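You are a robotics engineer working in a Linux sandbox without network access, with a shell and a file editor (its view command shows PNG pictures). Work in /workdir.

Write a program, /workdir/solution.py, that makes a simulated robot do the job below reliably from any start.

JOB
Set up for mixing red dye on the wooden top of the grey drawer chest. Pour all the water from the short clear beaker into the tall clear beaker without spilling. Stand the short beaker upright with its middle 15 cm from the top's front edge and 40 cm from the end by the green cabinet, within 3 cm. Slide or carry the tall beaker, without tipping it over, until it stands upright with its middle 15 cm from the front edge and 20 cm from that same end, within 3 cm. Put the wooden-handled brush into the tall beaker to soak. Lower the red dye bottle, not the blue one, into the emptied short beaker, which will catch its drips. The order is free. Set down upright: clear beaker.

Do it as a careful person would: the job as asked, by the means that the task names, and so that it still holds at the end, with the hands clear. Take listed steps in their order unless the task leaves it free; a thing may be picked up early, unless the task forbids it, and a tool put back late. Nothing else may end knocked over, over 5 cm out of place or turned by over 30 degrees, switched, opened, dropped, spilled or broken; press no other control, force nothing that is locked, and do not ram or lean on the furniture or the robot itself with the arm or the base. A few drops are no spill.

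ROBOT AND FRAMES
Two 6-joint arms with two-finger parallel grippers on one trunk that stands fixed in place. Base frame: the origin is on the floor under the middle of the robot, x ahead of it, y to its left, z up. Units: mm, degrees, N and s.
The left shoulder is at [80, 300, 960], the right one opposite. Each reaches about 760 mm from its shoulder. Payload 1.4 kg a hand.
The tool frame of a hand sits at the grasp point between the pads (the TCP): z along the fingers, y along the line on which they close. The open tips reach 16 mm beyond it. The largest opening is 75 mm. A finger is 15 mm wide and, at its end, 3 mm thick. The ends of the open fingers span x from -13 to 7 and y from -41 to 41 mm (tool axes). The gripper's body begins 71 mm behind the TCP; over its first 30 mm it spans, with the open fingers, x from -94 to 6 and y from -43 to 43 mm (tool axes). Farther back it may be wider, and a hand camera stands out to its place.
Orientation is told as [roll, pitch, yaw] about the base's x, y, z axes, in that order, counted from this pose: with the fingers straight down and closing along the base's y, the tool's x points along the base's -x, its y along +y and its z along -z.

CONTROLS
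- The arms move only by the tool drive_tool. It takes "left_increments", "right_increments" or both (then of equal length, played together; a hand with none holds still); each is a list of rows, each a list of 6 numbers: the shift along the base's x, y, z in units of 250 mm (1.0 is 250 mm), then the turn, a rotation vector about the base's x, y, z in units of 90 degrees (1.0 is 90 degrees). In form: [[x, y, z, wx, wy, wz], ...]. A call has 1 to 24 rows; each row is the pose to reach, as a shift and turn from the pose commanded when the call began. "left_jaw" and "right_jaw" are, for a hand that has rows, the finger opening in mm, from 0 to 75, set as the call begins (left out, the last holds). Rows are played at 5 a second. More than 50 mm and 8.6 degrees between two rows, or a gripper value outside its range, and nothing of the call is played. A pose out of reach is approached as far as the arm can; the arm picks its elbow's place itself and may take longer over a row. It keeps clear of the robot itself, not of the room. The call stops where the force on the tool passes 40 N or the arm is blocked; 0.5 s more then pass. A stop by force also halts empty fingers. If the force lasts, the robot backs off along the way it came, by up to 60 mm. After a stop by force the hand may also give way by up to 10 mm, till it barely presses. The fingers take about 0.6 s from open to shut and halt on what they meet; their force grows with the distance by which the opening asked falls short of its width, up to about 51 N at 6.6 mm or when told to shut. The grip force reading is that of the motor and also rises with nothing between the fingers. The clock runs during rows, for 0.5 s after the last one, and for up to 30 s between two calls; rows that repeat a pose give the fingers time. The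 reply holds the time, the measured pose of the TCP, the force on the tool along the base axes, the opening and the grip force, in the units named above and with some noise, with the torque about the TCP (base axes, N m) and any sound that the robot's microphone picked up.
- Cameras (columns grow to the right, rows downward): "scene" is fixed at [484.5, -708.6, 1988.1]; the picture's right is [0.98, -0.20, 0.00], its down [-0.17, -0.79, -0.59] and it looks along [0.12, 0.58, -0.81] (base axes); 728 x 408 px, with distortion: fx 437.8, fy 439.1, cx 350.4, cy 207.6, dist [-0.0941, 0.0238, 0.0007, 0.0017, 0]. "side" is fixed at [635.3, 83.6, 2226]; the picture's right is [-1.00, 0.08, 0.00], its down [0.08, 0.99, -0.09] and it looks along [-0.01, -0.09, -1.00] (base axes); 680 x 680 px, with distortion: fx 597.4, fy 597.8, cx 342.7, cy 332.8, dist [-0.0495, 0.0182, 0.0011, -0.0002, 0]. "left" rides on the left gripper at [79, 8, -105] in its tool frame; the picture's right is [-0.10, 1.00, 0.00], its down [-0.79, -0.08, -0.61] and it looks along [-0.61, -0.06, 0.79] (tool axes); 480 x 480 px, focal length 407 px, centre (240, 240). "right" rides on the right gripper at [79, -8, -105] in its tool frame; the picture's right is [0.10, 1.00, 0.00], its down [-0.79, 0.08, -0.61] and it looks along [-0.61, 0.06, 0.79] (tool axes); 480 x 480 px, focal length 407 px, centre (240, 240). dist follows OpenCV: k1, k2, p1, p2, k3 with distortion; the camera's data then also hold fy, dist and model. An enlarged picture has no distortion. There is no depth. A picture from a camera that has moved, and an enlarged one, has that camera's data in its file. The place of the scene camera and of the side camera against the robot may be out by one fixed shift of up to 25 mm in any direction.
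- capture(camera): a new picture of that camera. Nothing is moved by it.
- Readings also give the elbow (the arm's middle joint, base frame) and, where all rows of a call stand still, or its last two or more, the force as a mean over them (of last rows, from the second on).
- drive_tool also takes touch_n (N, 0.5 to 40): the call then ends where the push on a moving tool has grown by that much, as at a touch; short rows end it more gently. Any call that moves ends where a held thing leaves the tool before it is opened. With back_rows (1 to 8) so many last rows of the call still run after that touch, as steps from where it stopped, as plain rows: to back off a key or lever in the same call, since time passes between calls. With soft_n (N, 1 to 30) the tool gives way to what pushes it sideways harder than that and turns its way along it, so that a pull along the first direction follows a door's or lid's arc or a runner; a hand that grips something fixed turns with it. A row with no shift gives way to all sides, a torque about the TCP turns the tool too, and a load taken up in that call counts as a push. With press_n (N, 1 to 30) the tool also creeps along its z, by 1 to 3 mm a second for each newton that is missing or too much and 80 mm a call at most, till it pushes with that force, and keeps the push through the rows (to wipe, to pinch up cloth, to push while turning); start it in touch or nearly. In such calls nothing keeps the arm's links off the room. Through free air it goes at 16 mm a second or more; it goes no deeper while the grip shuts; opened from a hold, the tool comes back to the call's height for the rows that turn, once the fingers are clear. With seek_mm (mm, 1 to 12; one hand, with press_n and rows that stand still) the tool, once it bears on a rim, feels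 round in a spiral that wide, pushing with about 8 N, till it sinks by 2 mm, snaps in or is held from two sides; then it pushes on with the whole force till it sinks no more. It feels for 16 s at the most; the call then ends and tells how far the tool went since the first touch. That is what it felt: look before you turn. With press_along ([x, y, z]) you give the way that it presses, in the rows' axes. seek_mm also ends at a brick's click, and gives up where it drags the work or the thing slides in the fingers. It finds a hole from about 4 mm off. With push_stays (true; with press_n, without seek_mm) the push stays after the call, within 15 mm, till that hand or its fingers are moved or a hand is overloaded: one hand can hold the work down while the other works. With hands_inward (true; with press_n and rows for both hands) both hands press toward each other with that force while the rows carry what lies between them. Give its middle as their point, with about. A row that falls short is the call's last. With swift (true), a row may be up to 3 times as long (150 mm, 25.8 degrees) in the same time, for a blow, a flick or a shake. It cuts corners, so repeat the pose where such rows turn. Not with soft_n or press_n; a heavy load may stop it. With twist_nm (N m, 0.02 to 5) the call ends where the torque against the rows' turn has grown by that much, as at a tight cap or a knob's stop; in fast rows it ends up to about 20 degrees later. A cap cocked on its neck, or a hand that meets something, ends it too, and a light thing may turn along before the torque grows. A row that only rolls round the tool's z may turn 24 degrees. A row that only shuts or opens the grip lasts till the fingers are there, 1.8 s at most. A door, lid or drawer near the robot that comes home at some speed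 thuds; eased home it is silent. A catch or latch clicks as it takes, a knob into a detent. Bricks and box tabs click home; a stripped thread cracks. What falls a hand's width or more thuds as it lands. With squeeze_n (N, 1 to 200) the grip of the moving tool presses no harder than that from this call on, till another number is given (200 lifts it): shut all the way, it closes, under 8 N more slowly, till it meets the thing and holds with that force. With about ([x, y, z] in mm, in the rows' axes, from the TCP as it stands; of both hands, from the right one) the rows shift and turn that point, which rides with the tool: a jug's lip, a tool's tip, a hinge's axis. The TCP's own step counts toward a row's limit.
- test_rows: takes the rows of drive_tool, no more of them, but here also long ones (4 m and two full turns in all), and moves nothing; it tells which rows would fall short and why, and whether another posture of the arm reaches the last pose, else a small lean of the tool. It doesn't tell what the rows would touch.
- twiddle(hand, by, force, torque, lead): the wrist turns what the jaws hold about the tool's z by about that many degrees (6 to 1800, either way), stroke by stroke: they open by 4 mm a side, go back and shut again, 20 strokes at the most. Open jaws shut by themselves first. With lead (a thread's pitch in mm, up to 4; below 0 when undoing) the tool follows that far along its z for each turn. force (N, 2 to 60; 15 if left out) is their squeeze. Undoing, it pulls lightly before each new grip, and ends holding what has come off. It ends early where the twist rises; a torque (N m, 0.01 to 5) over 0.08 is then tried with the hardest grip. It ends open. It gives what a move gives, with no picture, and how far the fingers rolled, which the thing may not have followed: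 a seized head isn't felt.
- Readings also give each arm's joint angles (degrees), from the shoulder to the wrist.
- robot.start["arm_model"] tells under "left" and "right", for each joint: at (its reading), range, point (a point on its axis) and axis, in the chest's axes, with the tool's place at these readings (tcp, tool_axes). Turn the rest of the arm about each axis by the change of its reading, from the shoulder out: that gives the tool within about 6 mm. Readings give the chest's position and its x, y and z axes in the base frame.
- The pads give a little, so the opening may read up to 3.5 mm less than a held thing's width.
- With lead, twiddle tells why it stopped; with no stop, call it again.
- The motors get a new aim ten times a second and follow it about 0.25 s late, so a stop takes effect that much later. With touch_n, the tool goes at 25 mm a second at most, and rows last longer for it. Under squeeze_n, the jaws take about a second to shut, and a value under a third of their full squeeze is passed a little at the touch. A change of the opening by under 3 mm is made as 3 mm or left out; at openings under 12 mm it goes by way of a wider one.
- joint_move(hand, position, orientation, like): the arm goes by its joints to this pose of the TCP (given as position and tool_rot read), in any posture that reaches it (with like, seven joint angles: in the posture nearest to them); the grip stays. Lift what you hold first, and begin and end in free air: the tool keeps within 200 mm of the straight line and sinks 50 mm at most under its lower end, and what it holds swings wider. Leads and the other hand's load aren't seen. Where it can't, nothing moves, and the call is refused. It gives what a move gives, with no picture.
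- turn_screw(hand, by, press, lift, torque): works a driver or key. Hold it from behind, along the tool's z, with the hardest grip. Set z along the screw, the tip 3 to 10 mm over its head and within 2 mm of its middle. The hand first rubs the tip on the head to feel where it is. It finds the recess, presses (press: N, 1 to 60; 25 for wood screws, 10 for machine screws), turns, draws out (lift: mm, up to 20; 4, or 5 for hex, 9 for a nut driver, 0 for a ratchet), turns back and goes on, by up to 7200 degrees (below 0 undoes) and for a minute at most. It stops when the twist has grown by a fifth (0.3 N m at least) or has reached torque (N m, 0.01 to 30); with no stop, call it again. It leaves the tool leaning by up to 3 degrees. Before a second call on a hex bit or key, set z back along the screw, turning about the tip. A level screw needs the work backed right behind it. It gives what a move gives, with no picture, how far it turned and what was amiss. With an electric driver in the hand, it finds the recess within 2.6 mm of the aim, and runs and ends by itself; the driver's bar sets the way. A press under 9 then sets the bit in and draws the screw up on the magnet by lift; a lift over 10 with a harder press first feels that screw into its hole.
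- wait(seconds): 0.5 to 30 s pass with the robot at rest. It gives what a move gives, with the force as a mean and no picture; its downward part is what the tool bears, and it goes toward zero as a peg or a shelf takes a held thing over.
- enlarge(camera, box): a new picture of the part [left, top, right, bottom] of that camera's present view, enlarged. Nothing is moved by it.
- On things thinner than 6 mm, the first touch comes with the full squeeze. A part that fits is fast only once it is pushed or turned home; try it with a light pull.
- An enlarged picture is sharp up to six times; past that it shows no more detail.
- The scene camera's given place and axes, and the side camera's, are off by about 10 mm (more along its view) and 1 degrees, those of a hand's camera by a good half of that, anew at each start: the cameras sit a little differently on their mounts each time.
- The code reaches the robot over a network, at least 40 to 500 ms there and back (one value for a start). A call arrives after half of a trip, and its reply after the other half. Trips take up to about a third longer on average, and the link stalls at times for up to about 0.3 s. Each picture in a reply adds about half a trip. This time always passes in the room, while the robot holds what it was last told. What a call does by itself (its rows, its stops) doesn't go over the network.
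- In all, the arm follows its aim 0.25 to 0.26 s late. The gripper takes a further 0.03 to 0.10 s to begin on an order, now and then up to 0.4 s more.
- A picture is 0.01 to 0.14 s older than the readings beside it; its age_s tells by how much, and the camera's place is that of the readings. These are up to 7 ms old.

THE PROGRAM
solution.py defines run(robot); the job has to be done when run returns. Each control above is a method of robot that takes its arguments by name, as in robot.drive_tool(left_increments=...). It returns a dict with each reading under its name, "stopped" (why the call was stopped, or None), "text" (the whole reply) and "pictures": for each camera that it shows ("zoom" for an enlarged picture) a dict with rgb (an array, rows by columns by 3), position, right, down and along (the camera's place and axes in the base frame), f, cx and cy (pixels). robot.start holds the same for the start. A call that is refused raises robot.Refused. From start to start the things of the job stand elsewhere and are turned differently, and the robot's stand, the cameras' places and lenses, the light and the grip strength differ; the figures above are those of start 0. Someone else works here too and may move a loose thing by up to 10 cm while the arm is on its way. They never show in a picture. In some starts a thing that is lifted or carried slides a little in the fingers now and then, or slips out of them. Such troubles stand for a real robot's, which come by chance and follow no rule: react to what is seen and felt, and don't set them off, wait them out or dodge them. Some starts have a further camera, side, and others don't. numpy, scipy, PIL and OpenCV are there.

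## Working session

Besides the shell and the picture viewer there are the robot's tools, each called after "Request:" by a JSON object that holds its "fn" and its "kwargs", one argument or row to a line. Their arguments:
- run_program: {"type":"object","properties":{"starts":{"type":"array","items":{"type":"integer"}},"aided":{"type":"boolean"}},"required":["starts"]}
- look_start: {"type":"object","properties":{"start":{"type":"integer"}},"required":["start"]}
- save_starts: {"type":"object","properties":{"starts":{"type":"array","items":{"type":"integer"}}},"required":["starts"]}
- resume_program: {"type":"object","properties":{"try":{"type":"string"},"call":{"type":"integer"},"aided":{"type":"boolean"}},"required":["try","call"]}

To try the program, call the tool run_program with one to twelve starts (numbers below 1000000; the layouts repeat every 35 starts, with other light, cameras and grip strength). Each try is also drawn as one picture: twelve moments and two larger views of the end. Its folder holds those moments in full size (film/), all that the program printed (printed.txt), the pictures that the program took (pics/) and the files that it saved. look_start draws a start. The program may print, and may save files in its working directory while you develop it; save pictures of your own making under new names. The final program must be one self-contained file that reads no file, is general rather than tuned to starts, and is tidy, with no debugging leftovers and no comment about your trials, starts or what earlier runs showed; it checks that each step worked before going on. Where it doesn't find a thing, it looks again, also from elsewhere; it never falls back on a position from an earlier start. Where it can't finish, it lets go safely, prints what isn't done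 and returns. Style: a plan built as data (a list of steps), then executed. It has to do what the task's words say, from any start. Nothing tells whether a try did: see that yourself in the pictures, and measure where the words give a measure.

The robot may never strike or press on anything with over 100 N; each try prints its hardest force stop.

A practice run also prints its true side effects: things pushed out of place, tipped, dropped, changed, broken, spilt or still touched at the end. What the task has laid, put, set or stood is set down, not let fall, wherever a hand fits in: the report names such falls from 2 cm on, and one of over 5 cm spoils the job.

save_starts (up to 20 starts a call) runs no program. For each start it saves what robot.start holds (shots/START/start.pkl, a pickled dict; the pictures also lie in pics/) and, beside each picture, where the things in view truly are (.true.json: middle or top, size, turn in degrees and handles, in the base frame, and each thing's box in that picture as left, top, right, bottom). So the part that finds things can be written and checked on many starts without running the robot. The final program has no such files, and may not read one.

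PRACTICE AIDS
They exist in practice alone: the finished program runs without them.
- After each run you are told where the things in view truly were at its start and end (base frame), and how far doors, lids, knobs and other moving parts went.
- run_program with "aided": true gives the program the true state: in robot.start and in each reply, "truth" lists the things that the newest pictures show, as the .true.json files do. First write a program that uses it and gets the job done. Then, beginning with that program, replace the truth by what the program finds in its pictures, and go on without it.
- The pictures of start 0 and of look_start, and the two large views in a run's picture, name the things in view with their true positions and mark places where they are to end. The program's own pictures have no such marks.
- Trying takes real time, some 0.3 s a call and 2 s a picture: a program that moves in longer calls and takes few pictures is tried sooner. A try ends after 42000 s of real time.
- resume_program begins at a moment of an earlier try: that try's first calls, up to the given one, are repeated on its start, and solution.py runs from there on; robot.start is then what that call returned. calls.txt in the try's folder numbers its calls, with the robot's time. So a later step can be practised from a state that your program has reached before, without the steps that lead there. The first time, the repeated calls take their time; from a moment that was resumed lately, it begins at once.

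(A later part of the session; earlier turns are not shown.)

```bash
cd /workdir; ls; wc -l src/*.py dev/*.py; cat src/10_geom.py
```

```text
dev
pics
runs
shots
solution.py
src
start0
v
  274 src/10_geom.py
  286 src/20_plan.py
   46 src/25_route.py
  369 src/30_view.py
   94 src/40_arm.py
  301 src/60_job.py
   31 dev/base.py
   13 dev/bottle_fit.py
   26 dev/dbg.py
   15 dev/e1.py
   20 dev/e2.py
   49 dev/e3.py
   28 dev/e4.py
   24 dev/f1.py
   16 dev/f2.py
    7 dev/feas.py
   36 dev/kin0.py
   17 dev/lay.py
   40 dev/lib0.py
   51 dev/log.py
   15 dev/mont.py
   19 dev/ov.py
   11 dev/sheet.py
   46 dev/t_fing.py
   13 dev/t_rest.py
   10 dev/t_scenes.py
   19 dev/t_things.py
   13 dev/t_top.py
   11 dev/t_top2.py
 1900 total
"""Set up for mixing red dye on the drawer chest.

Both beakers are wider than the jaws, so they are pinched by the wall; the bottle is
taken by its cap and the brush by the end of its handle. The fixed cameras find the top
and the things on it, a hand's camera guides each grip. Units are mm and degrees; a pose
is a 4 x 4 matrix in the base frame.
"""
from dataclasses import dataclass, replace

import cv2
import numpy as np
from scipy.spatial.transform import Rotation

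# ---------------------------------------------------------------------------- the job

# The top's frame starts at its front corner by the green cabinet: x runs along the
# front edge and y towards the wall.
TOP_HEIGHT = 920.0
TOP_SIZE = (1060.0, 640.0)
TOP_THICKNESS = 20.0
TALL, SHORT, RED, BLUE, BRUSH = ("tall beaker", "short beaker", "red bottle", "blue bottle",
                                 "brush")
BEAKERS = (TALL, SHORT)
GOALS = {TALL: (200.0, 150.0), SHORT: (400.0, 150.0)}
GOAL_TOLERANCE = 18.0
CONTAINERS = {RED: SHORT, BRUSH: TALL}
FLOOR_THICKNESS = 4.0

# A thing's frame starts at the middle of its foot (the brush's: of its bristles' end),
# with z along its axis. Profiles list (z, radius).
BOTTLE_PROFILE = ((0, 25.5), (90, 25.5), (108, 11), (114, 11), (114.1, 13), (130, 13))
PROFILES = {
    TALL: ((0, 42.5), (150, 50)),
    SHORT: ((0, 34), (100, 40)),
    RED: BOTTLE_PROFILE,
    BLUE: BOTTLE_PROFILE,
    BRUSH: ((0, 14), (58, 14), (58.1, 8.5), (188, 8.5)),
}
HEIGHT = {name: profile[-1][0] for name, profile in PROFILES.items()}
BRUSH_AXIS_HEIGHT = 8.0

# --------------------------------------------------------------------------- geometry

UP = np.array([0.0, 0.0, 1.0])
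FINGERS_DOWN = np.diag([-1.0, 1.0, -1.0, 1.0])


def shift(x, y, z):
    """Translation(s); the arguments broadcast."""
    offset = np.stack(np.broadcast_arrays(x, y, z), -1)
    pose = np.broadcast_to(np.eye(4), offset.shape[:-1] + (4, 4)).copy()
    pose[..., :3, 3] = offset
    return pose


def turn(axis, degrees):
    """Rotation(s) about the axis 'x', 'y' or 'z'."""
    i, j = {"x": (1, 2), "y": (2, 0), "z": (0, 1)}[axis]
    angle = np.radians(degrees)
    pose = np.broadcast_to(np.eye(4), np.shape(angle) + (4, 4)).copy()
    pose[..., i, i] = pose[..., j, j] = np.cos(angle)
    pose[..., j, i] = np.sin(angle)
    pose[..., i, j] = -np.sin(angle)
    return pose


def moved(pose, offset, spin=(0.0, 0.0, 0.0)):
    """The pose shifted, and turned about its own origin, in base axes."""
    result = pose.copy()
    result[:3, :3] = Rotation.from_rotvec(spin, degrees=True).as_matrix() @ pose[:3, :3]
    result[:3, 3] += offset
    return result


def difference(start, end):
    """The shift and the rotation vector that lead from one pose to another."""
    spin = Rotation.from_matrix(end[:3, :3] @ start[:3, :3].T).as_rotvec(degrees=True)
    return end[:3, 3] - start[:3, 3], spin


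def between(start, end, step, turn_step):
    """Evenly spaced poses after start, up to and including end."""
    offset, spin = difference(start, end)
    count = int(max(np.linalg.norm(offset) / step, np.linalg.norm(spin) / turn_step)) + 1
    share = np.arange(1, count + 1)[:, None] / count
    poses = shift(*(start[:3, 3] + share * offset).T)
    poses[:, :3, :3] = (Rotation.from_rotvec(share * spin, degrees=True).as_matrix()
                        @ start[:3, :3])
    return poses


def along(waypoints, step, turn_step):
    return np.concatenate([between(a, b, step, turn_step)
                           for a, b in zip(waypoints, waypoints[1:])])


def transform(pose, points):
    """Points (n, 3) under a pose or a stack of poses."""
    return (np.asarray(points, float) @ np.swapaxes(pose[..., :3, :3], -1, -2)
            + pose[..., None, :3, 3])


def inverse(pose):
    return np.linalg.inv(pose)


def unit(vectors):
    return vectors / np.maximum(np.linalg.norm(vectors, axis=-1, keepdims=True), 1e-9)


def heading(vector):
    return np.degrees(np.arctan2(vector[1], vector[0]))


def lean(pose):
    """The angle between a thing's axis and the vertical."""
    return np.degrees(np.arccos(np.clip(pose[2, 2], -1, 1)))


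def apart(a, b):
    """The level distance between the origins of two poses."""
    return np.linalg.norm(a[:2, 3] - b[:2, 3])


def standing(x, y):
    return shift(x, y, TOP_HEIGHT)


def lying(x, y, direction):
    """The brush flat on the top, its handle pointing that way from the bristles' end."""
    return (shift(x, y, TOP_HEIGHT + BRUSH_AXIS_HEIGHT) @ turn("z", direction)
            @ turn("y", 90.0))


def circle(radius, z, count):
    angle = np.arange(count) * 2 * np.pi / count
    return np.stack([radius * np.cos(angle), radius * np.sin(angle), np.full(count, z)], 1)


def radius_at(name, z):
    return np.interp(z, *np.transpose(PROFILES[name]))


# ------------------------------------------------------------------ reach and clearance

SHOULDERS = {"left": np.array([60.0, 300.0, 960.0]), "right": np.array([60.0, -300.0, 960.0])}
UPPER_ARM, FOREARM, FOREARM_SET, SHOULDER_OFFSET, WRIST_LINK = 264.0, 252.2, 13.75, 20.0, 74.0
TCP_FROM_WRIST = np.array([44.0, 0.0, 166.3])
REST = {side: shift(285.0, shoulder[1], 1015.0) @ turn("y", -55.0) @ FINGERS_DOWN
        for side, shoulder in SHOULDERS.items()}


def posture(side, tools):
    """For tool poses (n, 4, 4): the degrees left to the nearest joint limit, and the
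    places of the elbow and of the forearm's end."""
    wrist = tools[:, :3, 3] - tools[:, :3, :3] @ TCP_FROM_WRIST - SHOULDERS[side]
    outward = unit(wrist * [1, 1, 0])
    normal = np.cross(UP, outward)
    tool_x, tool_z = tools[:, :3, 0], tools[:, :3, 2]
    pitch = np.arctan2((tool_z * outward).sum(1), tool_z[:, 2]) % (2 * np.pi)
    link = outward * np.sin(pitch)[:, None] + UP * np.cos(pitch)[:, None]
    forearm_end = wrist - WRIST_LINK * link
    out, up = (forearm_end * outward).sum(1) - SHOULDER_OFFSET, forearm_end[:, 2]
    span = np.hypot(out, up)
    bend = np.arccos(np.clip((span ** 2 - UPPER_ARM ** 2 - FOREARM ** 2)
                             / (2 * UPPER_ARM * FOREARM), -1, 1))
    lift = np.arctan2(out, up) - np.arctan2(FOREARM * np.sin(bend),
                                            UPPER_ARM + FOREARM * np.cos(bend))
    swing = np.arcsin(np.clip((tool_z * normal).sum(1), -1, 1))
    roll = np.arccos(np.clip((np.cross(normal, link) * tool_x).sum(1), -1, 1))
    slack = np.min([
        100 - np.abs(np.degrees(np.arctan2(wrist[:, 1], wrist[:, 0]))),
        np.degrees(lift) + 70,
        170 - FOREARM_SET - np.degrees(bend),
        (UPPER_ARM + FOREARM - span) / 2,
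        88 - np.abs(np.degrees(pitch - lift - bend) - FOREARM_SET),
        75 - np.abs(np.degrees(swing)),
        118 - np.degrees(roll),
    ], axis=0)
    elbow = (outward * (SHOULDER_OFFSET + UPPER_ARM * np.sin(lift))[:, None]
             + UP * UPPER_ARM * np.cos(lift)[:, None])
    return slack, elbow + SHOULDERS[side], forearm_end + SHOULDERS[side]


def finger_spheres(jaw):
    """Rows of (x, y, z, radius) in the tool frame."""
    one = ((-1, 2, 10, 6), (-2, 3, -6, 8), (-5, 8, -28, 12), (-9, 12, -54, 16),
           (-32, 8, -44, 15), (-58, 8, -62, 14))
    return np.array([(x, sign * (jaw / 2 + y), z, r) for x, y, z, r in one for sign in (-1, 1)])


HAND_SPHERES = np.array(
    [(x, y, -90, 21) for x in (-14, -44, -74) for y in (-27, 0, 27)]
    + [(-44, 0, -125, 36), (-44, 0, -166, 40), (10, 0, -125, 10), (35, 0, -120, 10),
       (58, 0, -115, 12), (84, 0, -112, 22)], float)


def thing_spheres(name):
    levels = np.linspace(0, HEIGHT[name], int(HEIGHT[name] / 30) + 2)
    rings = np.concatenate([circle(radius_at(name, z), z, 12) for z in levels])
    return np.column_stack([rings, np.zeros(len(rings))])


def distance_to(name, pose, points):
    """The distance of points from a thing, taken as solid; negative inside."""
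    local = (points - pose[:3, 3]) @ pose[:3, :3]
    z = local[..., 2]
    side = np.hypot(local[..., 0], local[..., 1]) - radius_at(name, z)
    end = np.maximum(z - HEIGHT[name], -z)
    return (np.hypot(np.maximum(side, 0), np.maximum(end, 0))
            + np.minimum(np.maximum(side, end), 0))


def arm_spheres(side, tool, jaw):
    """Spheres that fill a whole arm, as rows of (x, y, z, radius) in the base frame."""
    _, (elbow,), (forearm_end,) = posture(side, tool[None])
    links = np.concatenate([np.linspace(SHOULDERS[side], elbow, 7),
                            np.linspace(elbow, forearm_end, 7)])
    hand = np.concatenate([HAND_SPHERES, finger_spheres(jaw)])
    hand[:, :3] = transform(tool, hand[:, :3])
    return np.concatenate([hand, np.column_stack([links, np.full(len(links), 42.0)])])


@dataclass
class Scene:
    """What is known: the top's pose, the poses of the things on it, whether the water is
    poured, and by how much more than usual all these places may be off."""
    top: np.ndarray
    things: dict
    poured: bool = False
    doubt: float = 0.0

    def goal(self, name):
        """Where a thing is to end."""
        if name in CONTAINERS:
            return shift(*self.things[CONTAINERS[name]][:3, 3] + FLOOR_THICKNESS * UP)
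        return self.top @ shift(*GOALS[name], 0.0)

    def container_of(self, name):
        container = CONTAINERS.get(name)
        if container in self.things and lean(self.things[name]) < 45:
            if apart(self.things[name], self.things[container]) < radius_at(container, 0):
                return container
        return None

    def contents(self, name):
        return [other for other in self.things if name and self.container_of(other) == name]

    def with_thing(self, name, pose):
        """The scene with a thing elsewhere, along with what stands in it."""
        carried = {other: moved(self.things[other], (pose - self.things[name])[:3, 3])
                   for other in self.contents(name)}
        return replace(self, things={**self.things, **carried, name: pose})

    def without(self, name):
        gone = [name, *self.contents(name)]
        return replace(self, things={n: pose for n, pose in self.things.items() if n not in gone})

    def shifted(self, change):
        return replace(self, top=change @ self.top,
                       things={name: change @ pose for name, pose in self.things.items()})

    def gap(self, side, points, radii, floor=True):
        """The least gap from spheres (n, k) to the things, the wall, the cabinet, the
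        other hand at rest and, if asked, the top."""
        local = (points - self.top[:3, 3]) @ self.top[:3, :3]
        other = REST["right" if side == "left" else "left"][:3, 3] - (90, 0, 0)
        gaps = [TOP_SIZE[1] - local[..., 1],
                np.maximum(local[..., 0] + 270, 130 - local[..., 1]),
                np.linalg.norm((points - other)[..., :2], axis=-1) - 120]
        gaps += [distance_to(name, pose, points) for name, pose in self.things.items()]
        if floor:
            gaps.append(local[..., 2] + self.doubt)
        return (np.min(gaps, axis=0) - radii).min(axis=1)
```

```bash
cd /workdir; cat src/20_plan.py src/25_route.py
```

```text
# --------------------------------------------------------------------------- planning

IMPOSSIBLE, EASY_COST, STEP_COST = 1e4, 21.0, 12.0
JAW = {TALL: 40.0, SHORT: 38.0, RED: 56.0, BRUSH: 44.0}
BRUSH_GRIP = 166.0
CARRY_HEIGHT = 35.0
SPINS = np.arange(0.0, 360.0, 10.0)
LOOK_AT = {TALL: 125.0, SHORT: 75.0, RED: 100.0, BRUSH: 60.0}

# In the tool frame: the hand's camera, and a line of sight that passes the fingertips.
HAND_CAMERA = np.array([79.0, 0.0, -105.0])
HAND_SIGHT = np.array([-0.39, 0.0, 0.92])

# The short beaker's tilt, and how far its lip then lies inside and above the tall rim.
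POUR_CURVE = np.array([(0, -24, 45), (15, -4, 55), (30, 16, 64), (45, 28, 57), (60, 32, 45),
                       (75, 34, 36), (90, 36, 32), (104, 38, 36)], float)


def strain(side, scene, tools, jaw, target=None, load=None, on_top=False):
    """A cost for each tool pose, rising as the joint limits or obstacles come near.

    The fingers may touch the target. load is (name, its pose in the tool frame). With
    on_top the fingers and the load may touch the top as well.
    """
    shape = tools.shape[:-2]
    tools = tools.reshape(-1, 4, 4)
    slack, elbow, forearm_end = posture(side, tools)
    cost = np.full(len(tools), IMPOSSIBLE)
    reached = slack > 0.5
    if not reached.any():
        return cost.reshape(shape)
    tools, elbow, forearm_end = tools[reached], elbow[reached], forearm_end[reached]
    share = np.linspace(0, 1, 5)[None, :, None]
    forearm = elbow[:, None] * share + forearm_end[:, None] * (1 - share)
    free = finger_spheres(jaw)
    if load:
        carried = thing_spheres(load[0])
        carried[:, :3] = transform(load[1], carried[:, :3])
        free = np.concatenate([free, carried])
    gap = np.min([
        scene.gap(side, forearm, 42.0),
        scene.gap(side, transform(tools, HAND_SPHERES[:, :3]), HAND_SPHERES[:, 3]),
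        scene.without(target).gap(side, transform(tools, free[:, :3]), free[:, 3], not on_top),
    ], axis=0)
    cost[reached] = np.where(gap < 3, IMPOSSIBLE,
                             (np.maximum(28 + scene.doubt - gap, 0) / 5) ** 2
                             + (np.maximum(8 - slack[reached], 0) / 1.5) ** 2)
    return cost.reshape(shape)


def grips(name):
    """The ways to hold a thing: tool poses in its frame, and a cost for each."""
    if name in BEAKERS:
        pitch, hand = (a.ravel() for a in np.meshgrid(np.arange(25.0, 77, 3), (-1, 1)))
        # A long, level finger would wedge the curved wall out of the pinch.
        length = np.interp(pitch, (30, 45, 60), (46, 39, 33))
        depth = length / 2 * np.cos(np.radians(pitch))
        wall = radius_at(name, HEIGHT[name] - depth) - 3
        tools = (shift(0.0, hand * wall, HEIGHT[name] - depth) @ turn("x", -3.0 * hand)
                 @ turn("y", -pitch) @ FINGERS_DOWN @ shift(-7.0, 0.0, length / 2 - 16))
        return tools, (np.maximum(pitch - 38, 0) / 8) ** 2
    if name == BRUSH:
        pitch = np.arange(55.0, 116, 5)
        tools = (shift(0.0, 0.0, BRUSH_GRIP) @ turn("y", -pitch) @ FINGERS_DOWN
                 @ shift(0.0, 0.0, -7.0))
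        return tools, ((pitch - 82) / 15) ** 2
    pitch = np.arange(30.0, 86, 5)
    tools = (shift(0.0, 0.0, HEIGHT[name] - 8.5) @ turn("y", -pitch) @ FINGERS_DOWN
             @ shift(1.0, 0.0, -4.0))
    return tools, ((pitch - 50) / 20) ** 2


def hovering(name, things, grip):
    """The tool poses from which a grip is closed in on, and to which it is left."""
    if name in BEAKERS:
        return things @ shift(-8.0, 0.0, 12 - 44 * grip[..., 2, 2]) @ grip
    if name == BRUSH:
        return things @ grip @ shift(0.0, 0.0, -36.0)
    return things @ shift(-30.0, 0.0, 6.0) @ grip


def lookout(side, scene, name, grip):
    """A tool pose like the grip, from which the hand's camera has the thing in full view."""
    pitch = lean(grip @ FINGERS_DOWN)
    spin, nod, distance = (values.ravel() for values in np.meshgrid(
        (-40, -20, 0, 20, 40), (-10, 0, 10, 20, 30), (175, 205, 235, 265)))
    aim = transform(scene.things[name], [(0, 0, LOOK_AT[name])])[0]
    tools = turn("z", spin) @ moved(grip, -grip[:3, 3]) @ turn("y", nod)
    tools = shift(*aim) @ tools @ shift(*-(HAND_CAMERA + distance[:, None] * HAND_SIGHT).T)
    cost = (strain(side, scene, tools, JAW[name]) + (spin / 18) ** 2 + ((distance - 235) / 30) ** 2
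            + (nod / 14) ** 2 + (np.maximum(pitch - nod - 52, 0) / 8) ** 2)
    return tools[np.argmin(cost)]


def pouring(tall, facing, hand, tilts):
    """The short beaker's poses at these tilts. It is held on the side `hand` (+1: its
    y side), and its x axis keeps the direction `facing`."""
    inside, above = (np.interp(tilts, POUR_CURVE[:, 0], POUR_CURVE[:, k]) for k in (1, 2))
    lip = shift(0.0, hand * (radius_at(TALL, HEIGHT[TALL]) - inside), HEIGHT[TALL] + above)
    from_lip = shift(0.0, hand * radius_at(SHORT, HEIGHT[SHORT]), -HEIGHT[SHORT])
    return shift(*tall[:3, 3]) @ turn("z", facing) @ lip @ turn("x", hand * tilts) @ from_lip


def awkwardness(side, things):
    """A small cost for reaching round a thing instead of straight at it."""
    outward = unit((things[..., :3, 3] - SHOULDERS[side]) * [1, 1, 0])
    return 6 * (1 - (outward * things[..., :3, 0]).sum(-1))


def attitudes(name, pose):
    """A thing's pose spun about its own axis, which changes nothing but where a grip
    comes from, and a cost for each spin."""
    if lean(pose) > 45:
        roll = np.arange(-30.0, 31, 5)
        return pose @ turn("z", roll), (roll / 10) ** 2
    return pose @ turn("z", SPINS), np.zeros(len(SPINS))


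def lift_height(container):
    return HEIGHT[container] + 14 - FLOOR_THICKNESS if container else CARRY_HEIGHT


def grip_costs(side, scene, name, tools, place, container):
    """The costs (spins, grips) of taking a thing from a place or of putting it there, and
    the thing's pose for each spin."""
    poses, spin_cost = attitudes(name, place)
    things = poses[:, None]
    down = things @ tools
    path = np.stack([down, hovering(name, things, tools),
                     shift(0.0, 0.0, lift_height(container)) @ down])
    cost = strain(side, scene.with_thing(name, place), path, JAW[name], container or name,
                  on_top=True).max(0)
    return cost + spin_cost[:, None] + (lean(place) < 45) * awkwardness(side, things), poses


def pour_costs(side, scene, tools):
    """The costs (facings, grips) of emptying the held short beaker into the tall one."""
    cost = np.empty((len(SPINS), len(tools)))
    others = scene.without(SHORT)
    for k, grip in enumerate(tools):
        things = pouring(scene.things[TALL], SPINS[:, None], np.sign(grip[1, 3]), POUR_CURVE[:, 0])
        cost[:, k] = (strain(side, others, things @ grip, 10.0, TALL, (SHORT, inverse(grip))).max(1)
                      + awkwardness(side, things[:, 0]))
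    return cost


@dataclass
class Step:
    """Take a thing, empty it on the way if so told, and put it at its goal or, with aside,
    at that pose in the top's frame."""
    name: str
    pour: bool = False
    aside: np.ndarray = None

    @property
    def container(self):
        return CONTAINERS.get(self.name) if self.aside is None else None

    def place(self, scene):
        return scene.goal(self.name) if self.aside is None else scene.top @ self.aside

    def outcome(self, scene):
        return replace(scene.with_thing(self.name, self.place(scene)),
                       poured=scene.poured or self.pour)

    def __str__(self):
        if self.aside is not None:
            return f"set the {self.name} aside"
        if self.container:
            return f"put the {self.name} into the {self.container}"
        return self.pour * "pour the water and " + f"stand the {self.name} at its place"


@dataclass
class Way:
    """How a step is done: the arm, the grip, and the thing's pose spun to suit it."""
    cost: float
    side: str = None
    grip: np.ndarray = None
    source: np.ndarray = None


def open_steps(scene):
    """The steps of the job that are still to do."""
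    placed = {name: apart(scene.things[name], scene.goal(name)) < GOAL_TOLERANCE for name in GOALS}
    done = {TALL: placed[TALL], SHORT: placed[SHORT] and scene.poured,
            RED: placed[SHORT] and scene.container_of(RED), BRUSH: scene.container_of(BRUSH)}
    return [Step(name, pour=name == SHORT and not scene.poured) for name in done if not done[name]]


def is_ready(scene, step):
    """Whether all that must come before a step is done, and its place is free."""
    waiting = [other.name for other in open_steps(scene)]
    if step.container:
        return scene.poured and step.container not in waiting
    if step.name == SHORT and scene.contents(SHORT):
        return False
    body = transform(step.place(scene), thing_spheres(step.name)[:, :3])
    return all(distance_to(name, pose, body).min() > 10
               for name, pose in scene.without(step.name).things.items())


def choose_way(scene, step, sides=tuple(SHOULDERS)):
    name, best = step.name, Way(IMPOSSIBLE)
    tools, grip_cost = grips(name)
    if name == TALL and scene.poured:
        grip_cost = 2 * grip_cost + 5
    for side in sides:
        put = grip_costs(side, scene, name, tools, step.place(scene), step.container)[0].min(0)
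        if put.min() >= best.cost:
            continue
        pick, sources = grip_costs(side, scene, name, tools, scene.things[name],
                                   scene.container_of(name))
        cost = STEP_COST + grip_cost + pick.min(0) + put
        hopeful = cost < best.cost
        if step.pour:
            cost[hopeful] += pour_costs(side, scene, tools[hopeful]).min(0)
        k = np.argmin(cost)
        if cost[k] < best.cost:
            best = Way(cost[k], side, tools[k], sources[np.argmin(pick[:, k])])
    return best


def best_order(scene):
    """The cheapest order of the open steps, with its cost. Steps that can't be done are
    left out, at a high cost."""
    todo = open_steps(scene)
    orders = [(IMPOSSIBLE * len(todo), [])]
    for step in todo:
        cost = choose_way(scene, step).cost if is_ready(scene, step) else IMPOSSIBLE
        if cost < IMPOSSIBLE:
            later_cost, later = best_order(step.outcome(scene))
            orders.append((cost + later_cost, [step, *later]))
    return min(orders, key=lambda order: order[0])


def free_spots(scene, name):
    """Poses in the top's frame where a thing is in nobody's way."""
    rests = [np.eye(4)]
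    if name == BRUSH:
        rests = [shift(0.0, 0.0, BRUSH_AXIS_HEIGHT) @ turn("z", direction) @ turn("y", 90.0)
                 @ shift(0.0, 0.0, -HEIGHT[BRUSH] / 2) for direction in (30.0, 150.0)]
    taken = [*scene.without(name).things.items(), *((other, scene.goal(other)) for other in GOALS)]
    spots = [shift(x, y, 0.0) @ rest for x in np.arange(80.0, 950, 65)
             for y in np.arange(90.0, 420, 65) for rest in rests]
    body = thing_spheres(name)[:, :3]
    return [spot for spot in spots
            if min(apart(scene.top @ spot, shift(*point)) for point in SHOULDERS.values()) < 600
            and all(distance_to(other, pose, transform(scene.top @ spot, body)).min() > 45
                    for other, pose in taken)]


def aside_steps(scene, name):
    """The most promising steps that set a thing aside, for the other arm or for later."""
    later = replace(scene, poured=False).with_thing(TALL, scene.goal(TALL))
    later = later.with_thing(SHORT, scene.goal(SHORT)) if name in CONTAINERS else scene
    rated = []
    for spot in free_spots(scene, name):
        step = Step(name, aside=spot)
        cost = choose_way(scene, step).cost
        if cost < IMPOSSIBLE:
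            rated.append((cost + choose_way(step.outcome(later), Step(name)).cost, cost, step))
    chosen = []
    for _, cost, step in sorted(rated, key=lambda entry: entry[0]):
        if all(apart(step.aside, other.aside) > 100 for _, other in chosen):
            chosen.append((cost, step))
    return chosen[:3]


def make_plan(scene):
    """The list of steps that does the rest of the job with the least strain."""
    opening = []
    cost, steps = best_order(scene)
    while cost > EASY_COST * len(steps) and len(opening) < 3:
        trials = [(aside_cost, aside, *best_order(aside.outcome(scene)))
                  for name in (TALL, SHORT, RED, BRUSH)
                  for aside_cost, aside in aside_steps(scene, name)]
        better = [trial for trial in trials if trial[0] + trial[2] < cost]
        if not better:
            break
        _, aside, cost, steps = min(better, key=lambda trial: trial[0] + trial[2])
        opening.append(aside)
        scene = aside.outcome(scene)
    return opening + steps


def route(side, scene, start, end, jaw, load=None, upright=False):
    """Waypoints from start to end that keep clear of everything, or None.

    Straight and raised ways are tried along with random detours. With upright, the tool
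    turns about the vertical only.
    """
    def cost_of(waypoints):
        poses = along(waypoints, 14.0, 7.0)
        cost = strain(side, scene, poses, jaw, load=load)
        if cost[0] >= IMPOSSIBLE and len(cost) > 4:
            cost = cost[3:]
        return cost.max() + 0.3 * cost.sum() + 0.25 * len(poses)

    def detour(share):
        offset, spin = difference(start, end)
        pose = moved(start, share * offset, share * spin)
        jump = random.normal(0, 1, 3) * (80, 80, 60) + (-25, 0, 35)
        pose = moved(pose, jump, UP * random.normal(0, 15))
        if upright:
            return pose
        return moved(pose, np.zeros(3), random.normal(0, 8, 3) - pose[:3, 1] * random.normal(10, 15))

    random = np.random.default_rng(0)
    ways = [[start, end]]
    for height in range(1020, 1280, 30):
        ways.append([start] + [moved(pose, UP * max(height - pose[2, 3], 0))
                               for pose in (start, end)] + [end])
    best = min(ways, key=cost_of)
    least = cost_of(best)
    for attempt in range(1500):
        if attempt > 250 and least < IMPOSSIBLE:
            break
        if attempt % 2 and len(best) > 2:
            way = list(best)
            k = random.integers(1, len(way) - 1)
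            spin = random.normal(0, 5, 3) * (UP if upright else 1)
            way[k] = moved(way[k], random.normal(0, 20, 3), spin)
        else:
            shares = np.sort(random.uniform(0, 1, random.integers(1, 4)))
            way = [start] + [detour(share) for share in shares] + [end]
        cost = cost_of(way)
        if cost < least:
            best, least = way, cost
    return best if least < IMPOSSIBLE else None
```

```bash
cd /workdir; cat src/30_view.py
```

```text
# ------------------------------------------------------------------------------ seeing

FINGER_OUTLINE = ((-28, 37.6, -13), (-6, 37.4, 14.5), (4, 37.7, 15.8), (6.3, 39.9, 16),
                  (7, 44.3, -13.2), (7.8, 52.7, -35.2))
PLAIN, COOL, WOODEN, REDDISH, BLUISH, YELLOW, DARK = range(7)

# The tint in which a thing's outline stands out from its ground: (up to z, tint).
TINTS = {
    TALL: ((150, COOL),),
    SHORT: ((100, COOL),),
    RED: ((110, REDDISH), (130, DARK)),
    BLUE: ((110, BLUISH), (130, DARK)),
    BRUSH: ((33, YELLOW), (58, COOL), (188, PLAIN)),
}


def blurred(image, sigma):
    return cv2.GaussianBlur(image, (0, 0), sigma)


def ramp(value, low, high):
    return np.clip((value - low) / (high - low), 0, 1)


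def camera_pose(picture):
    pose = np.eye(4)
    pose[:3] = np.column_stack([picture[key] for key in ("right", "down", "along", "position")])
    return pose


def lens(picture):
    """The camera matrix and the distortion, as OpenCV takes them."""
    matrix = np.array([[picture["f"], 0, picture["cx"]],
                       [0, picture.get("fy", picture["f"]), picture["cy"]], [0, 0, 1]])
    return matrix, np.array(picture.get("dist", np.zeros(5)), float)


class View:
    """A picture without distortion, with its camera's pose, its edges and its tints."""

    def __init__(self, picture):
        self.f, self.centre = picture["f"], np.array([picture["cx"], picture["cy"]])
        self.pose = camera_pose(picture)
        rgb = np.asarray(picture["rgb"], np.float32)
        if "dist" in picture:
            rgb = cv2.undistort(rgb, *lens(picture), None, lens({**picture, "fy": self.f})[0])
        red, green, blue = cv2.split(np.log(blurred(rgb, 1.0) + 14))
        light, warmth = (red + green + blue) / 3, red - blue
        redness = ramp(red - green, 0.55, 0.95) - ramp(-warmth, -0.05, 0.3)
        self.tints = np.dstack([0 * light, -7 * warmth, 3 * ramp(warmth, 0.3, 0.7), 3 * redness,
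                                -3 * redness, 3 * ramp(green - blue, 0.6, 0.95), -3 * light])
        self.edges = self.thin_edges([light, warmth, green - (red + blue) / 2])
        self.cover = np.full(light.shape, np.inf, np.float32)
        self.levels = {}

    @staticmethod
    def thin_edges(channels):
        """Edges one pixel wide, each as its strength times the cosine and the sine of
        twice its normal's angle."""
        slope = sum((cv2.Sobel(c, -1, 1, 0) + 1j * cv2.Sobel(c, -1, 0, 1)) ** 2 for c in channels)
        energy, angle = np.abs(slope), np.angle(slope) / 2
        rows, columns = np.indices(energy.shape, dtype=np.float32)
        beside = [cv2.remap(energy, columns + s * np.cos(angle), rows + s * np.sin(angle),
                            cv2.INTER_LINEAR) for s in (-1, 1)]
        grain = np.clip(6 * np.median(energy), 0.02, 0.1)
        edges = (energy >= np.maximum(*beside)) * slope / (energy + grain)
        return np.dstack([edges.real, edges.imag]).astype(np.float32)

    def level(self, blur):
        """The edges and the tints, blurred by about that many pixels."""
        blur = 2 ** (np.round(2 * np.log2(np.clip(blur, 1, 24))) / 2)
        if blur not in self.levels:
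            edges = 4 * blur * (blurred(self.edges, blur) - blurred(self.edges, 3 * blur))
            self.levels[blur] = edges, blurred(self.tints, 0.6 * blur), blur
        return self.levels[blur]

    def pixels(self, points):
        """The pixels and the depths of points in the base frame."""
        local = (points - self.pose[:3, 3]) @ self.pose[:3, :3]
        depth = np.maximum(local[..., 2], 1.0)
        return self.f * local[..., :2] / depth[..., None] + self.centre, depth

    @staticmethod
    def sample(image, pixels, *channel):
        column, row = (np.clip(pixels[..., k] + 0.5, 0, image.shape[1 - k] - 1).astype(np.intp)
                       for k in (0, 1))
        return image[(row, column, *channel)]

    def hide(self, spheres):
        """Note spheres, as rows of (x, y, z, radius), that hide what lies behind them."""
        pixels, depths = self.pixels(spheres[:, :3])
        for k in np.argsort(-depths):
            if depths[k] > 2 * spheres[k, 3]:
                cv2.circle(self.cover, pixels[k].round().astype(int).tolist(),
                           int(self.f * spheres[k, 3] / depths[k]), float(depths[k]), -1)

    def evidence(self, shape, poses, blur):
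        """For each pose of a shape: how well the picture matches the part of its outline
        that is in sight, and which share of the outline that is. blur is in mm."""
        eye = np.einsum("nij,ni->nj", poses[:, :3, :3], self.pose[:3, 3] - poses[:, :3, 3])
        middle, reach, inner, shown, tint = shape.outline(eye)
        pixels, depth = self.pixels(transform(poses, middle))
        tangent = self.pixels(transform(poses, middle + reach))[0] - pixels
        weight = shown * np.linalg.norm(tangent, axis=-1) * depth
        normal = unit(tangent[..., ::-1] * [1, -1])
        inward = self.pixels(transform(poses, inner))[0] - pixels
        normal *= np.sign((inward * normal).sum(-1, keepdims=True))
        edges, tints, blur = self.level(blur * self.f / np.median(depth[:, 0]))
        edge = cv2.remap(edges, pixels.astype(np.float32), None, cv2.INTER_LINEAR)
        edge = (edge[..., 0] * (normal[..., 0] ** 2 - normal[..., 1] ** 2)
                + edge[..., 1] * 2 * normal[..., 0] * normal[..., 1])
        step = normal * (1.5 + blur)
        outside, *insides = (self.sample(tints, pixels + way, tint)
                             for way in (-step, step, step + shape.solid * inward))
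        contrast = np.tanh(np.array(insides) - outside).mean(0)
        size = np.array(self.cover.shape[::-1])
        seen = weight * ((np.abs(pixels - size / 2) < size / 2 - 3).all(-1)
                         & (depth < self.sample(self.cover, pixels)))
        count = 1 + (tint != PLAIN)
        in_sight = (seen * count).sum(1) + 1e-9
        match = (seen * (np.tanh(1.3 * edge) + contrast)).sum(1) / in_sight
        return match, in_sight / ((weight * count).sum(1) + 1e-9)


class Lathe:
    """The outline of a thing that is round about its z axis."""
    solid = 0.5

    def __init__(self, name):
        corners = np.array([(0, 0), *PROFILES[name], (HEIGHT[name], 0)], float)
        self.middle, self.clear = np.array([0, 0, HEIGHT[name] / 2]), name in BEAKERS
        faces = np.diff(corners, axis=0)
        normals = unit(faces[:, ::-1] * [-1, 1])
        self.sides = np.array([(*(corner + face * (k + 0.5) / count), *(face / count), *normal)
                               for corner, face, normal in zip(corners, faces, normals)
                               for count in [int(np.ceil(face[0] / 12 - 0.1))]
                               for k in range(count)]).T
        self.rings = np.array([(*corner, 2 * np.pi * k / count, 2 * np.pi / count, *below, *above)
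                               for corner, below, above in zip(corners[1:], normals, normals[1:])
                               for count in [int(corner[1] / 2) + 4] for k in range(count)]).T
        heights = np.concatenate([self.sides[0], self.sides[0], self.rings[0]])
        limits, tints = np.transpose(TINTS[name])
        self.tint = tints[np.searchsorted(limits, heights)]
        self.inner = np.outer(np.clip(heights, 6, HEIGHT[name] - 6), UP)

    def outline(self, eye):
        """As seen from each eye point: the middles of short lines, their lengths as vectors,
        points on their inner sides, whether they show, and the tint inside them."""
        def around(z, radius, angle):
            return np.stack(np.broadcast_arrays(radius * np.cos(angle), radius * np.sin(angle), z), -1)

        distance, height = np.hypot(eye[:, :1], eye[:, 1:2]) + 1e-6, eye[:, 2:]
        bearing = np.arctan2(eye[:, 1:2], eye[:, :1])
        z, radius, rise, widening, up, out = self.sides
        cosine = (radius - (height - z) * up / out) / distance
        parts = [(around(z, radius, angle), around(rise, widening, angle), np.abs(cosine) < 1, True)
                 for sign in (-1, 1) for angle in [bearing + sign * np.arccos(np.clip(cosine, -1, 1))]]
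        z, radius, angle, arc, *normals = self.rings
        below, above = (up * (height - z) + out * (distance * np.cos(angle) - radius) > 0
                        for up, out in (normals[:2], normals[2:]))
        parts.append((around(z, radius, bearing + angle),
                      around(0, radius * arc, bearing + angle + np.pi / 2),
                      (below != above) | self.clear, below != above))
        middle, reach, shown = (np.concatenate([part[k] for part in parts], 1) for k in range(3))
        outer = np.concatenate([np.broadcast_to(part[3], part[2].shape) for part in parts], 1)
        return middle, reach, self.inner, shown, np.where(outer, self.tint, PLAIN)


def dashes(corners, spacing):
    """The middles of short lines along these corners, and their lengths as vectors."""
    corners = np.asarray(corners, float)
    return np.swapaxes([(start + (end - start) * (k + 0.5) / count, (end - start) / count)
                        for start, end in zip(corners, corners[1:])
                        for count in [int(np.linalg.norm(end - start) / spacing) + 1]
                        for k in range(count)], 0, 1)


class Slab:
    """The outline of the wooden top."""
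    solid = 0.02

    def __init__(self):
        self.corners = np.array([(0, 0, 0), (1, 0, 0), (1, 1, 0), (0, 1, 0), (0, 0, 0)]) * (*TOP_SIZE, 0)
        self.middle = self.corners[2] / 2
        self.lines, self.reach = dashes(self.corners, 40.0)

    def outline(self, eye):
        side_shows = ((eye[:, None] - self.lines) * np.cross(self.reach, UP)).sum(-1) > 0
        lines = self.lines - TOP_THICKNESS * side_shows[..., None] * UP
        return lines, self.reach, self.middle[None], 1.0, np.full(len(self.lines), WOODEN)


class Fingers:
    """The outline of the wide open fingers in the tool frame, as the hand's camera sees it."""
    solid = 0.3
    middle = HAND_CAMERA

    def __init__(self):
        lines, reach = dashes(FINGER_OUTLINE, 3.0)
        inner = (lines + np.mean(FINGER_OUTLINE, 0)) / 2
        self.parts = [np.concatenate([part, part * [1, -1, 1]]) for part in (lines, reach, inner)]

    def outline(self, eye):
        return *self.parts, 1.0, np.full(len(self.parts[0]), DARK)


SHAPES = {name: Lathe(name) for name in PROFILES}
SLAB, FINGERS = Slab(), Fingers()


@dataclass
class Sighting:
    pose: np.ndarray
    match: float
    in_sight: float


def fit(views, shape, guess, spread, blur, seeds=None, pivot=None):
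    """The pose near the guess in which a shape explains the views best.

    spread holds how far the guess may be off: three shifts, and three turns about the
    pivot or the shape's middle. The search begins at the seeds (such changes), if given, and under that
    much blur, which is then taken away by stages.
    """
    spread = np.asarray(spread, float)
    pivot = transform(guess, [shape.middle])[0] if pivot is None else pivot
    lever = np.linalg.norm(shape.middle) * np.pi / 180
    random = np.random.default_rng(0)

    def poses_of(changes):
        poses = shift(*(pivot + changes[:, :3]).T)
        poses[:, :3, :3] = Rotation.from_rotvec(changes[:, 3:], degrees=True).as_matrix()
        return poses @ shift(*-pivot) @ guess

    def merit(changes):
        poses = poses_of(changes)
        looks = (view.evidence(shape, poses, blur) for view in views)
        return (60 * sum((match - 0.25) * share for match, share in looks)
                - 0.5 * ((changes / np.maximum(spread, 1e-6)) ** 2).sum(1))

    changes = random.normal(0, 1, (2500, 6)) * spread if seeds is None else seeds
    while True:
        merits = np.concatenate([merit(changes[k:k + 2500]) for k in range(0, len(changes), 2500)])
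        best = changes[np.argsort(-merits)[:30]]
        if blur < 0.5:
            break
        blur *= 0.78
        parent, a, b = best[random.integers(0, len(best), (3, 300))]
        jitter = np.minimum(0.7 * blur / np.repeat((1, lever), 3), 0.5 * spread)
        changes = np.concatenate([best, parent + 0.6 * (a - b) * random.random((300, 1))
                                  + jitter * random.normal(0, 1, (300, 6))])
    pose = poses_of(best[:1])
    match, share = np.concatenate([view.evidence(shape, pose, 1.5) for view in views], 1)
    return Sighting(pose[0], match @ share / (share.sum() + 1e-9), share.sum())


def grid(*ranges):
    """Changes for fit: all mixes of these shifts along x and y and turns about z."""
    x, y, spin = (values.ravel() for values in np.meshgrid(*ranges))
    return np.column_stack([x, y, 0 * x, 0 * x, 0 * x, spin])


def find_top(view):
    """The top's pose as a fixed camera sees it, wherever it stands before the robot."""
    ahead = standing(600.0, 0.0) @ turn("z", -90.0) @ shift(*-SLAB.middle)
    seeds = grid(np.arange(-350, 351, 50), np.arange(-750, 751, 50), np.arange(-63, 64, 7))
    rough = fit([view], SLAB, ahead, (500, 800, 45, 1.3, 1.3, 60), 40.0, seeds)
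    return fit([view], SLAB, rough.pose, (25, 25, 25, 1.3, 1.3, 1.5), 14.0)


def levelling(view, top):
    """The change to a camera's pose that brings the top it sees level and to its height."""
    eye = shift(*view.pose[:3, 3])
    spin = np.degrees(np.cross(top[:3, 2], UP))
    change = moved(eye, np.zeros(3), spin) @ inverse(eye)
    return shift(0.0, 0.0, TOP_HEIGHT - (change @ top)[2, 3]) @ change


def search(views, scene, name):
    """Look for a thing all over the top, first near where it was last seen."""
    spots = transform(scene.top, grid(np.arange(-40, TOP_SIZE[0], 12),
                                      np.arange(-40, TOP_SIZE[1], 12), [0])[:, :3])
    for other in BEAKERS:
        if other in scene.things and other not in (name, CONTAINERS.get(name)):
            spots = spots[distance_to(other, scene.things[other], spots) > 0]
    known = name in scene.things
    around = scene.things[name][:3, 3] if known else transform(scene.top, [SLAB.middle])[0]
    guess, spins = standing(*around[:2]), np.zeros(len(spots))
    if name == BRUSH:
        yellow = sum(view.sample(view.level(2)[1], view.pixels(spots + 12 * UP)[0], YELLOW)
                     for view in views)
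        spots = np.repeat(spots[np.argsort(-yellow)[:40]], 60, axis=0)
        guess, spins = lying(*around[:2], 0.0), np.tile(np.arange(-180.0, 180, 6), 40)
        spots += 77 * turn("z", spins)[:, :3, 0]
    middle = transform(guess, [SHAPES[name].middle])[0]
    seeds = np.column_stack([(spots - middle)[:, :2], np.zeros((len(spots), 3)), spins])
    far = 200.0 if known else 2000.0
    return fit(views, SHAPES[name], guess, (far, far, 0, 0, 0, 1000 * (name == BRUSH)), 6.0, seeds)


class Eyes:
    """The cameras, with what has been learnt about how they really sit."""

    def __init__(self, robot, arms):
        self.robot, self.arms = robot, arms
        self.pictures = robot.start["pictures"]
        self.corrections = {}
        self.mounts = {side: inverse(arm.pose) @ camera_pose(self.pictures[side])
                       for side, arm in arms.items()}

    def hand_view(self, arm):
        view = View(self.robot.capture(camera=arm.side)["pictures"][arm.side])
        view.pose = arm.pose @ self.mounts[arm.side]
        fingers = finger_spheres(arm.width)
        view.hide(np.column_stack([transform(arm.pose, fingers[:, :3]), fingers[:, 3]]))
        return view

    def finger_view(self, arm):
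        """A hand camera's view in the tool frame, with the fingers not masked."""
        view = View(self.robot.capture(camera=arm.side)["pictures"][arm.side])
        view.pose = self.mounts[arm.side]
        return view

    def tie_to_fingers(self, arm, views):
        """Correct a hand camera's mount by where it sees the open fingers."""
        fingers = fit(views, FINGERS, np.eye(4), (5, 4, 7, 0.4, 0.4, 0.4), 3.0)
        if fingers.match > 0.4:
            self.mounts[arm.side] = inverse(fingers.pose) @ self.mounts[arm.side]

    def hide_arms(self, view):
        view.hide(np.concatenate([arm_spheres(side, arm.pose, arm.width)
                                  for side, arm in self.arms.items()]))
        return view

    def tie_to_top(self):
        """Correct the fixed cameras by where they see the top. Gives its pose, or None."""
        seen = {}
        for camera in {"scene", "side"} & set(self.pictures):
            view = self.hide_arms(View(self.robot.capture(camera=camera)["pictures"][camera]))
            top = find_top(view)
            if top.match > 0.68 and top.in_sight > 0.5:
                seen[camera] = top.pose, levelling(view, top.pose) @ top.pose
        if not seen:
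            return None
        mean = np.mean([level for _, level in seen.values()], axis=0)
        top = standing(*mean[:2, 3]) @ turn("z", heading(mean[:, 0]))
        self.corrections = {camera: top @ inverse(pose) for camera, (pose, _) in sorted(seen.items())}
        return top

    def fixed_views(self, points):
        """Pictures of these points from the fixed cameras, enlarged as far as they fit."""
        views = []
        for camera, correction in self.corrections.items():
            picture = self.pictures[camera]
            local = transform(inverse(correction @ camera_pose(picture)), points)
            pixels = cv2.projectPoints(local, np.zeros(3), np.zeros(3), *lens(picture))[0][:, 0]
            low, high = np.clip([pixels.min(0), pixels.max(0)], 0, picture["rgb"].shape[1::-1])
            if (high - low).min() > 30:
                reply = self.robot.enlarge(camera=camera, box=[int(x) for x in (*low, *high)])
                view = View(reply["pictures"]["zoom"])
                view.pose = correction @ view.pose
                views.append(self.hide_arms(view))
        return views

    def shift_all(self, change):
        self.corrections = {camera: change @ correction
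                            for camera, correction in self.corrections.items()}
```

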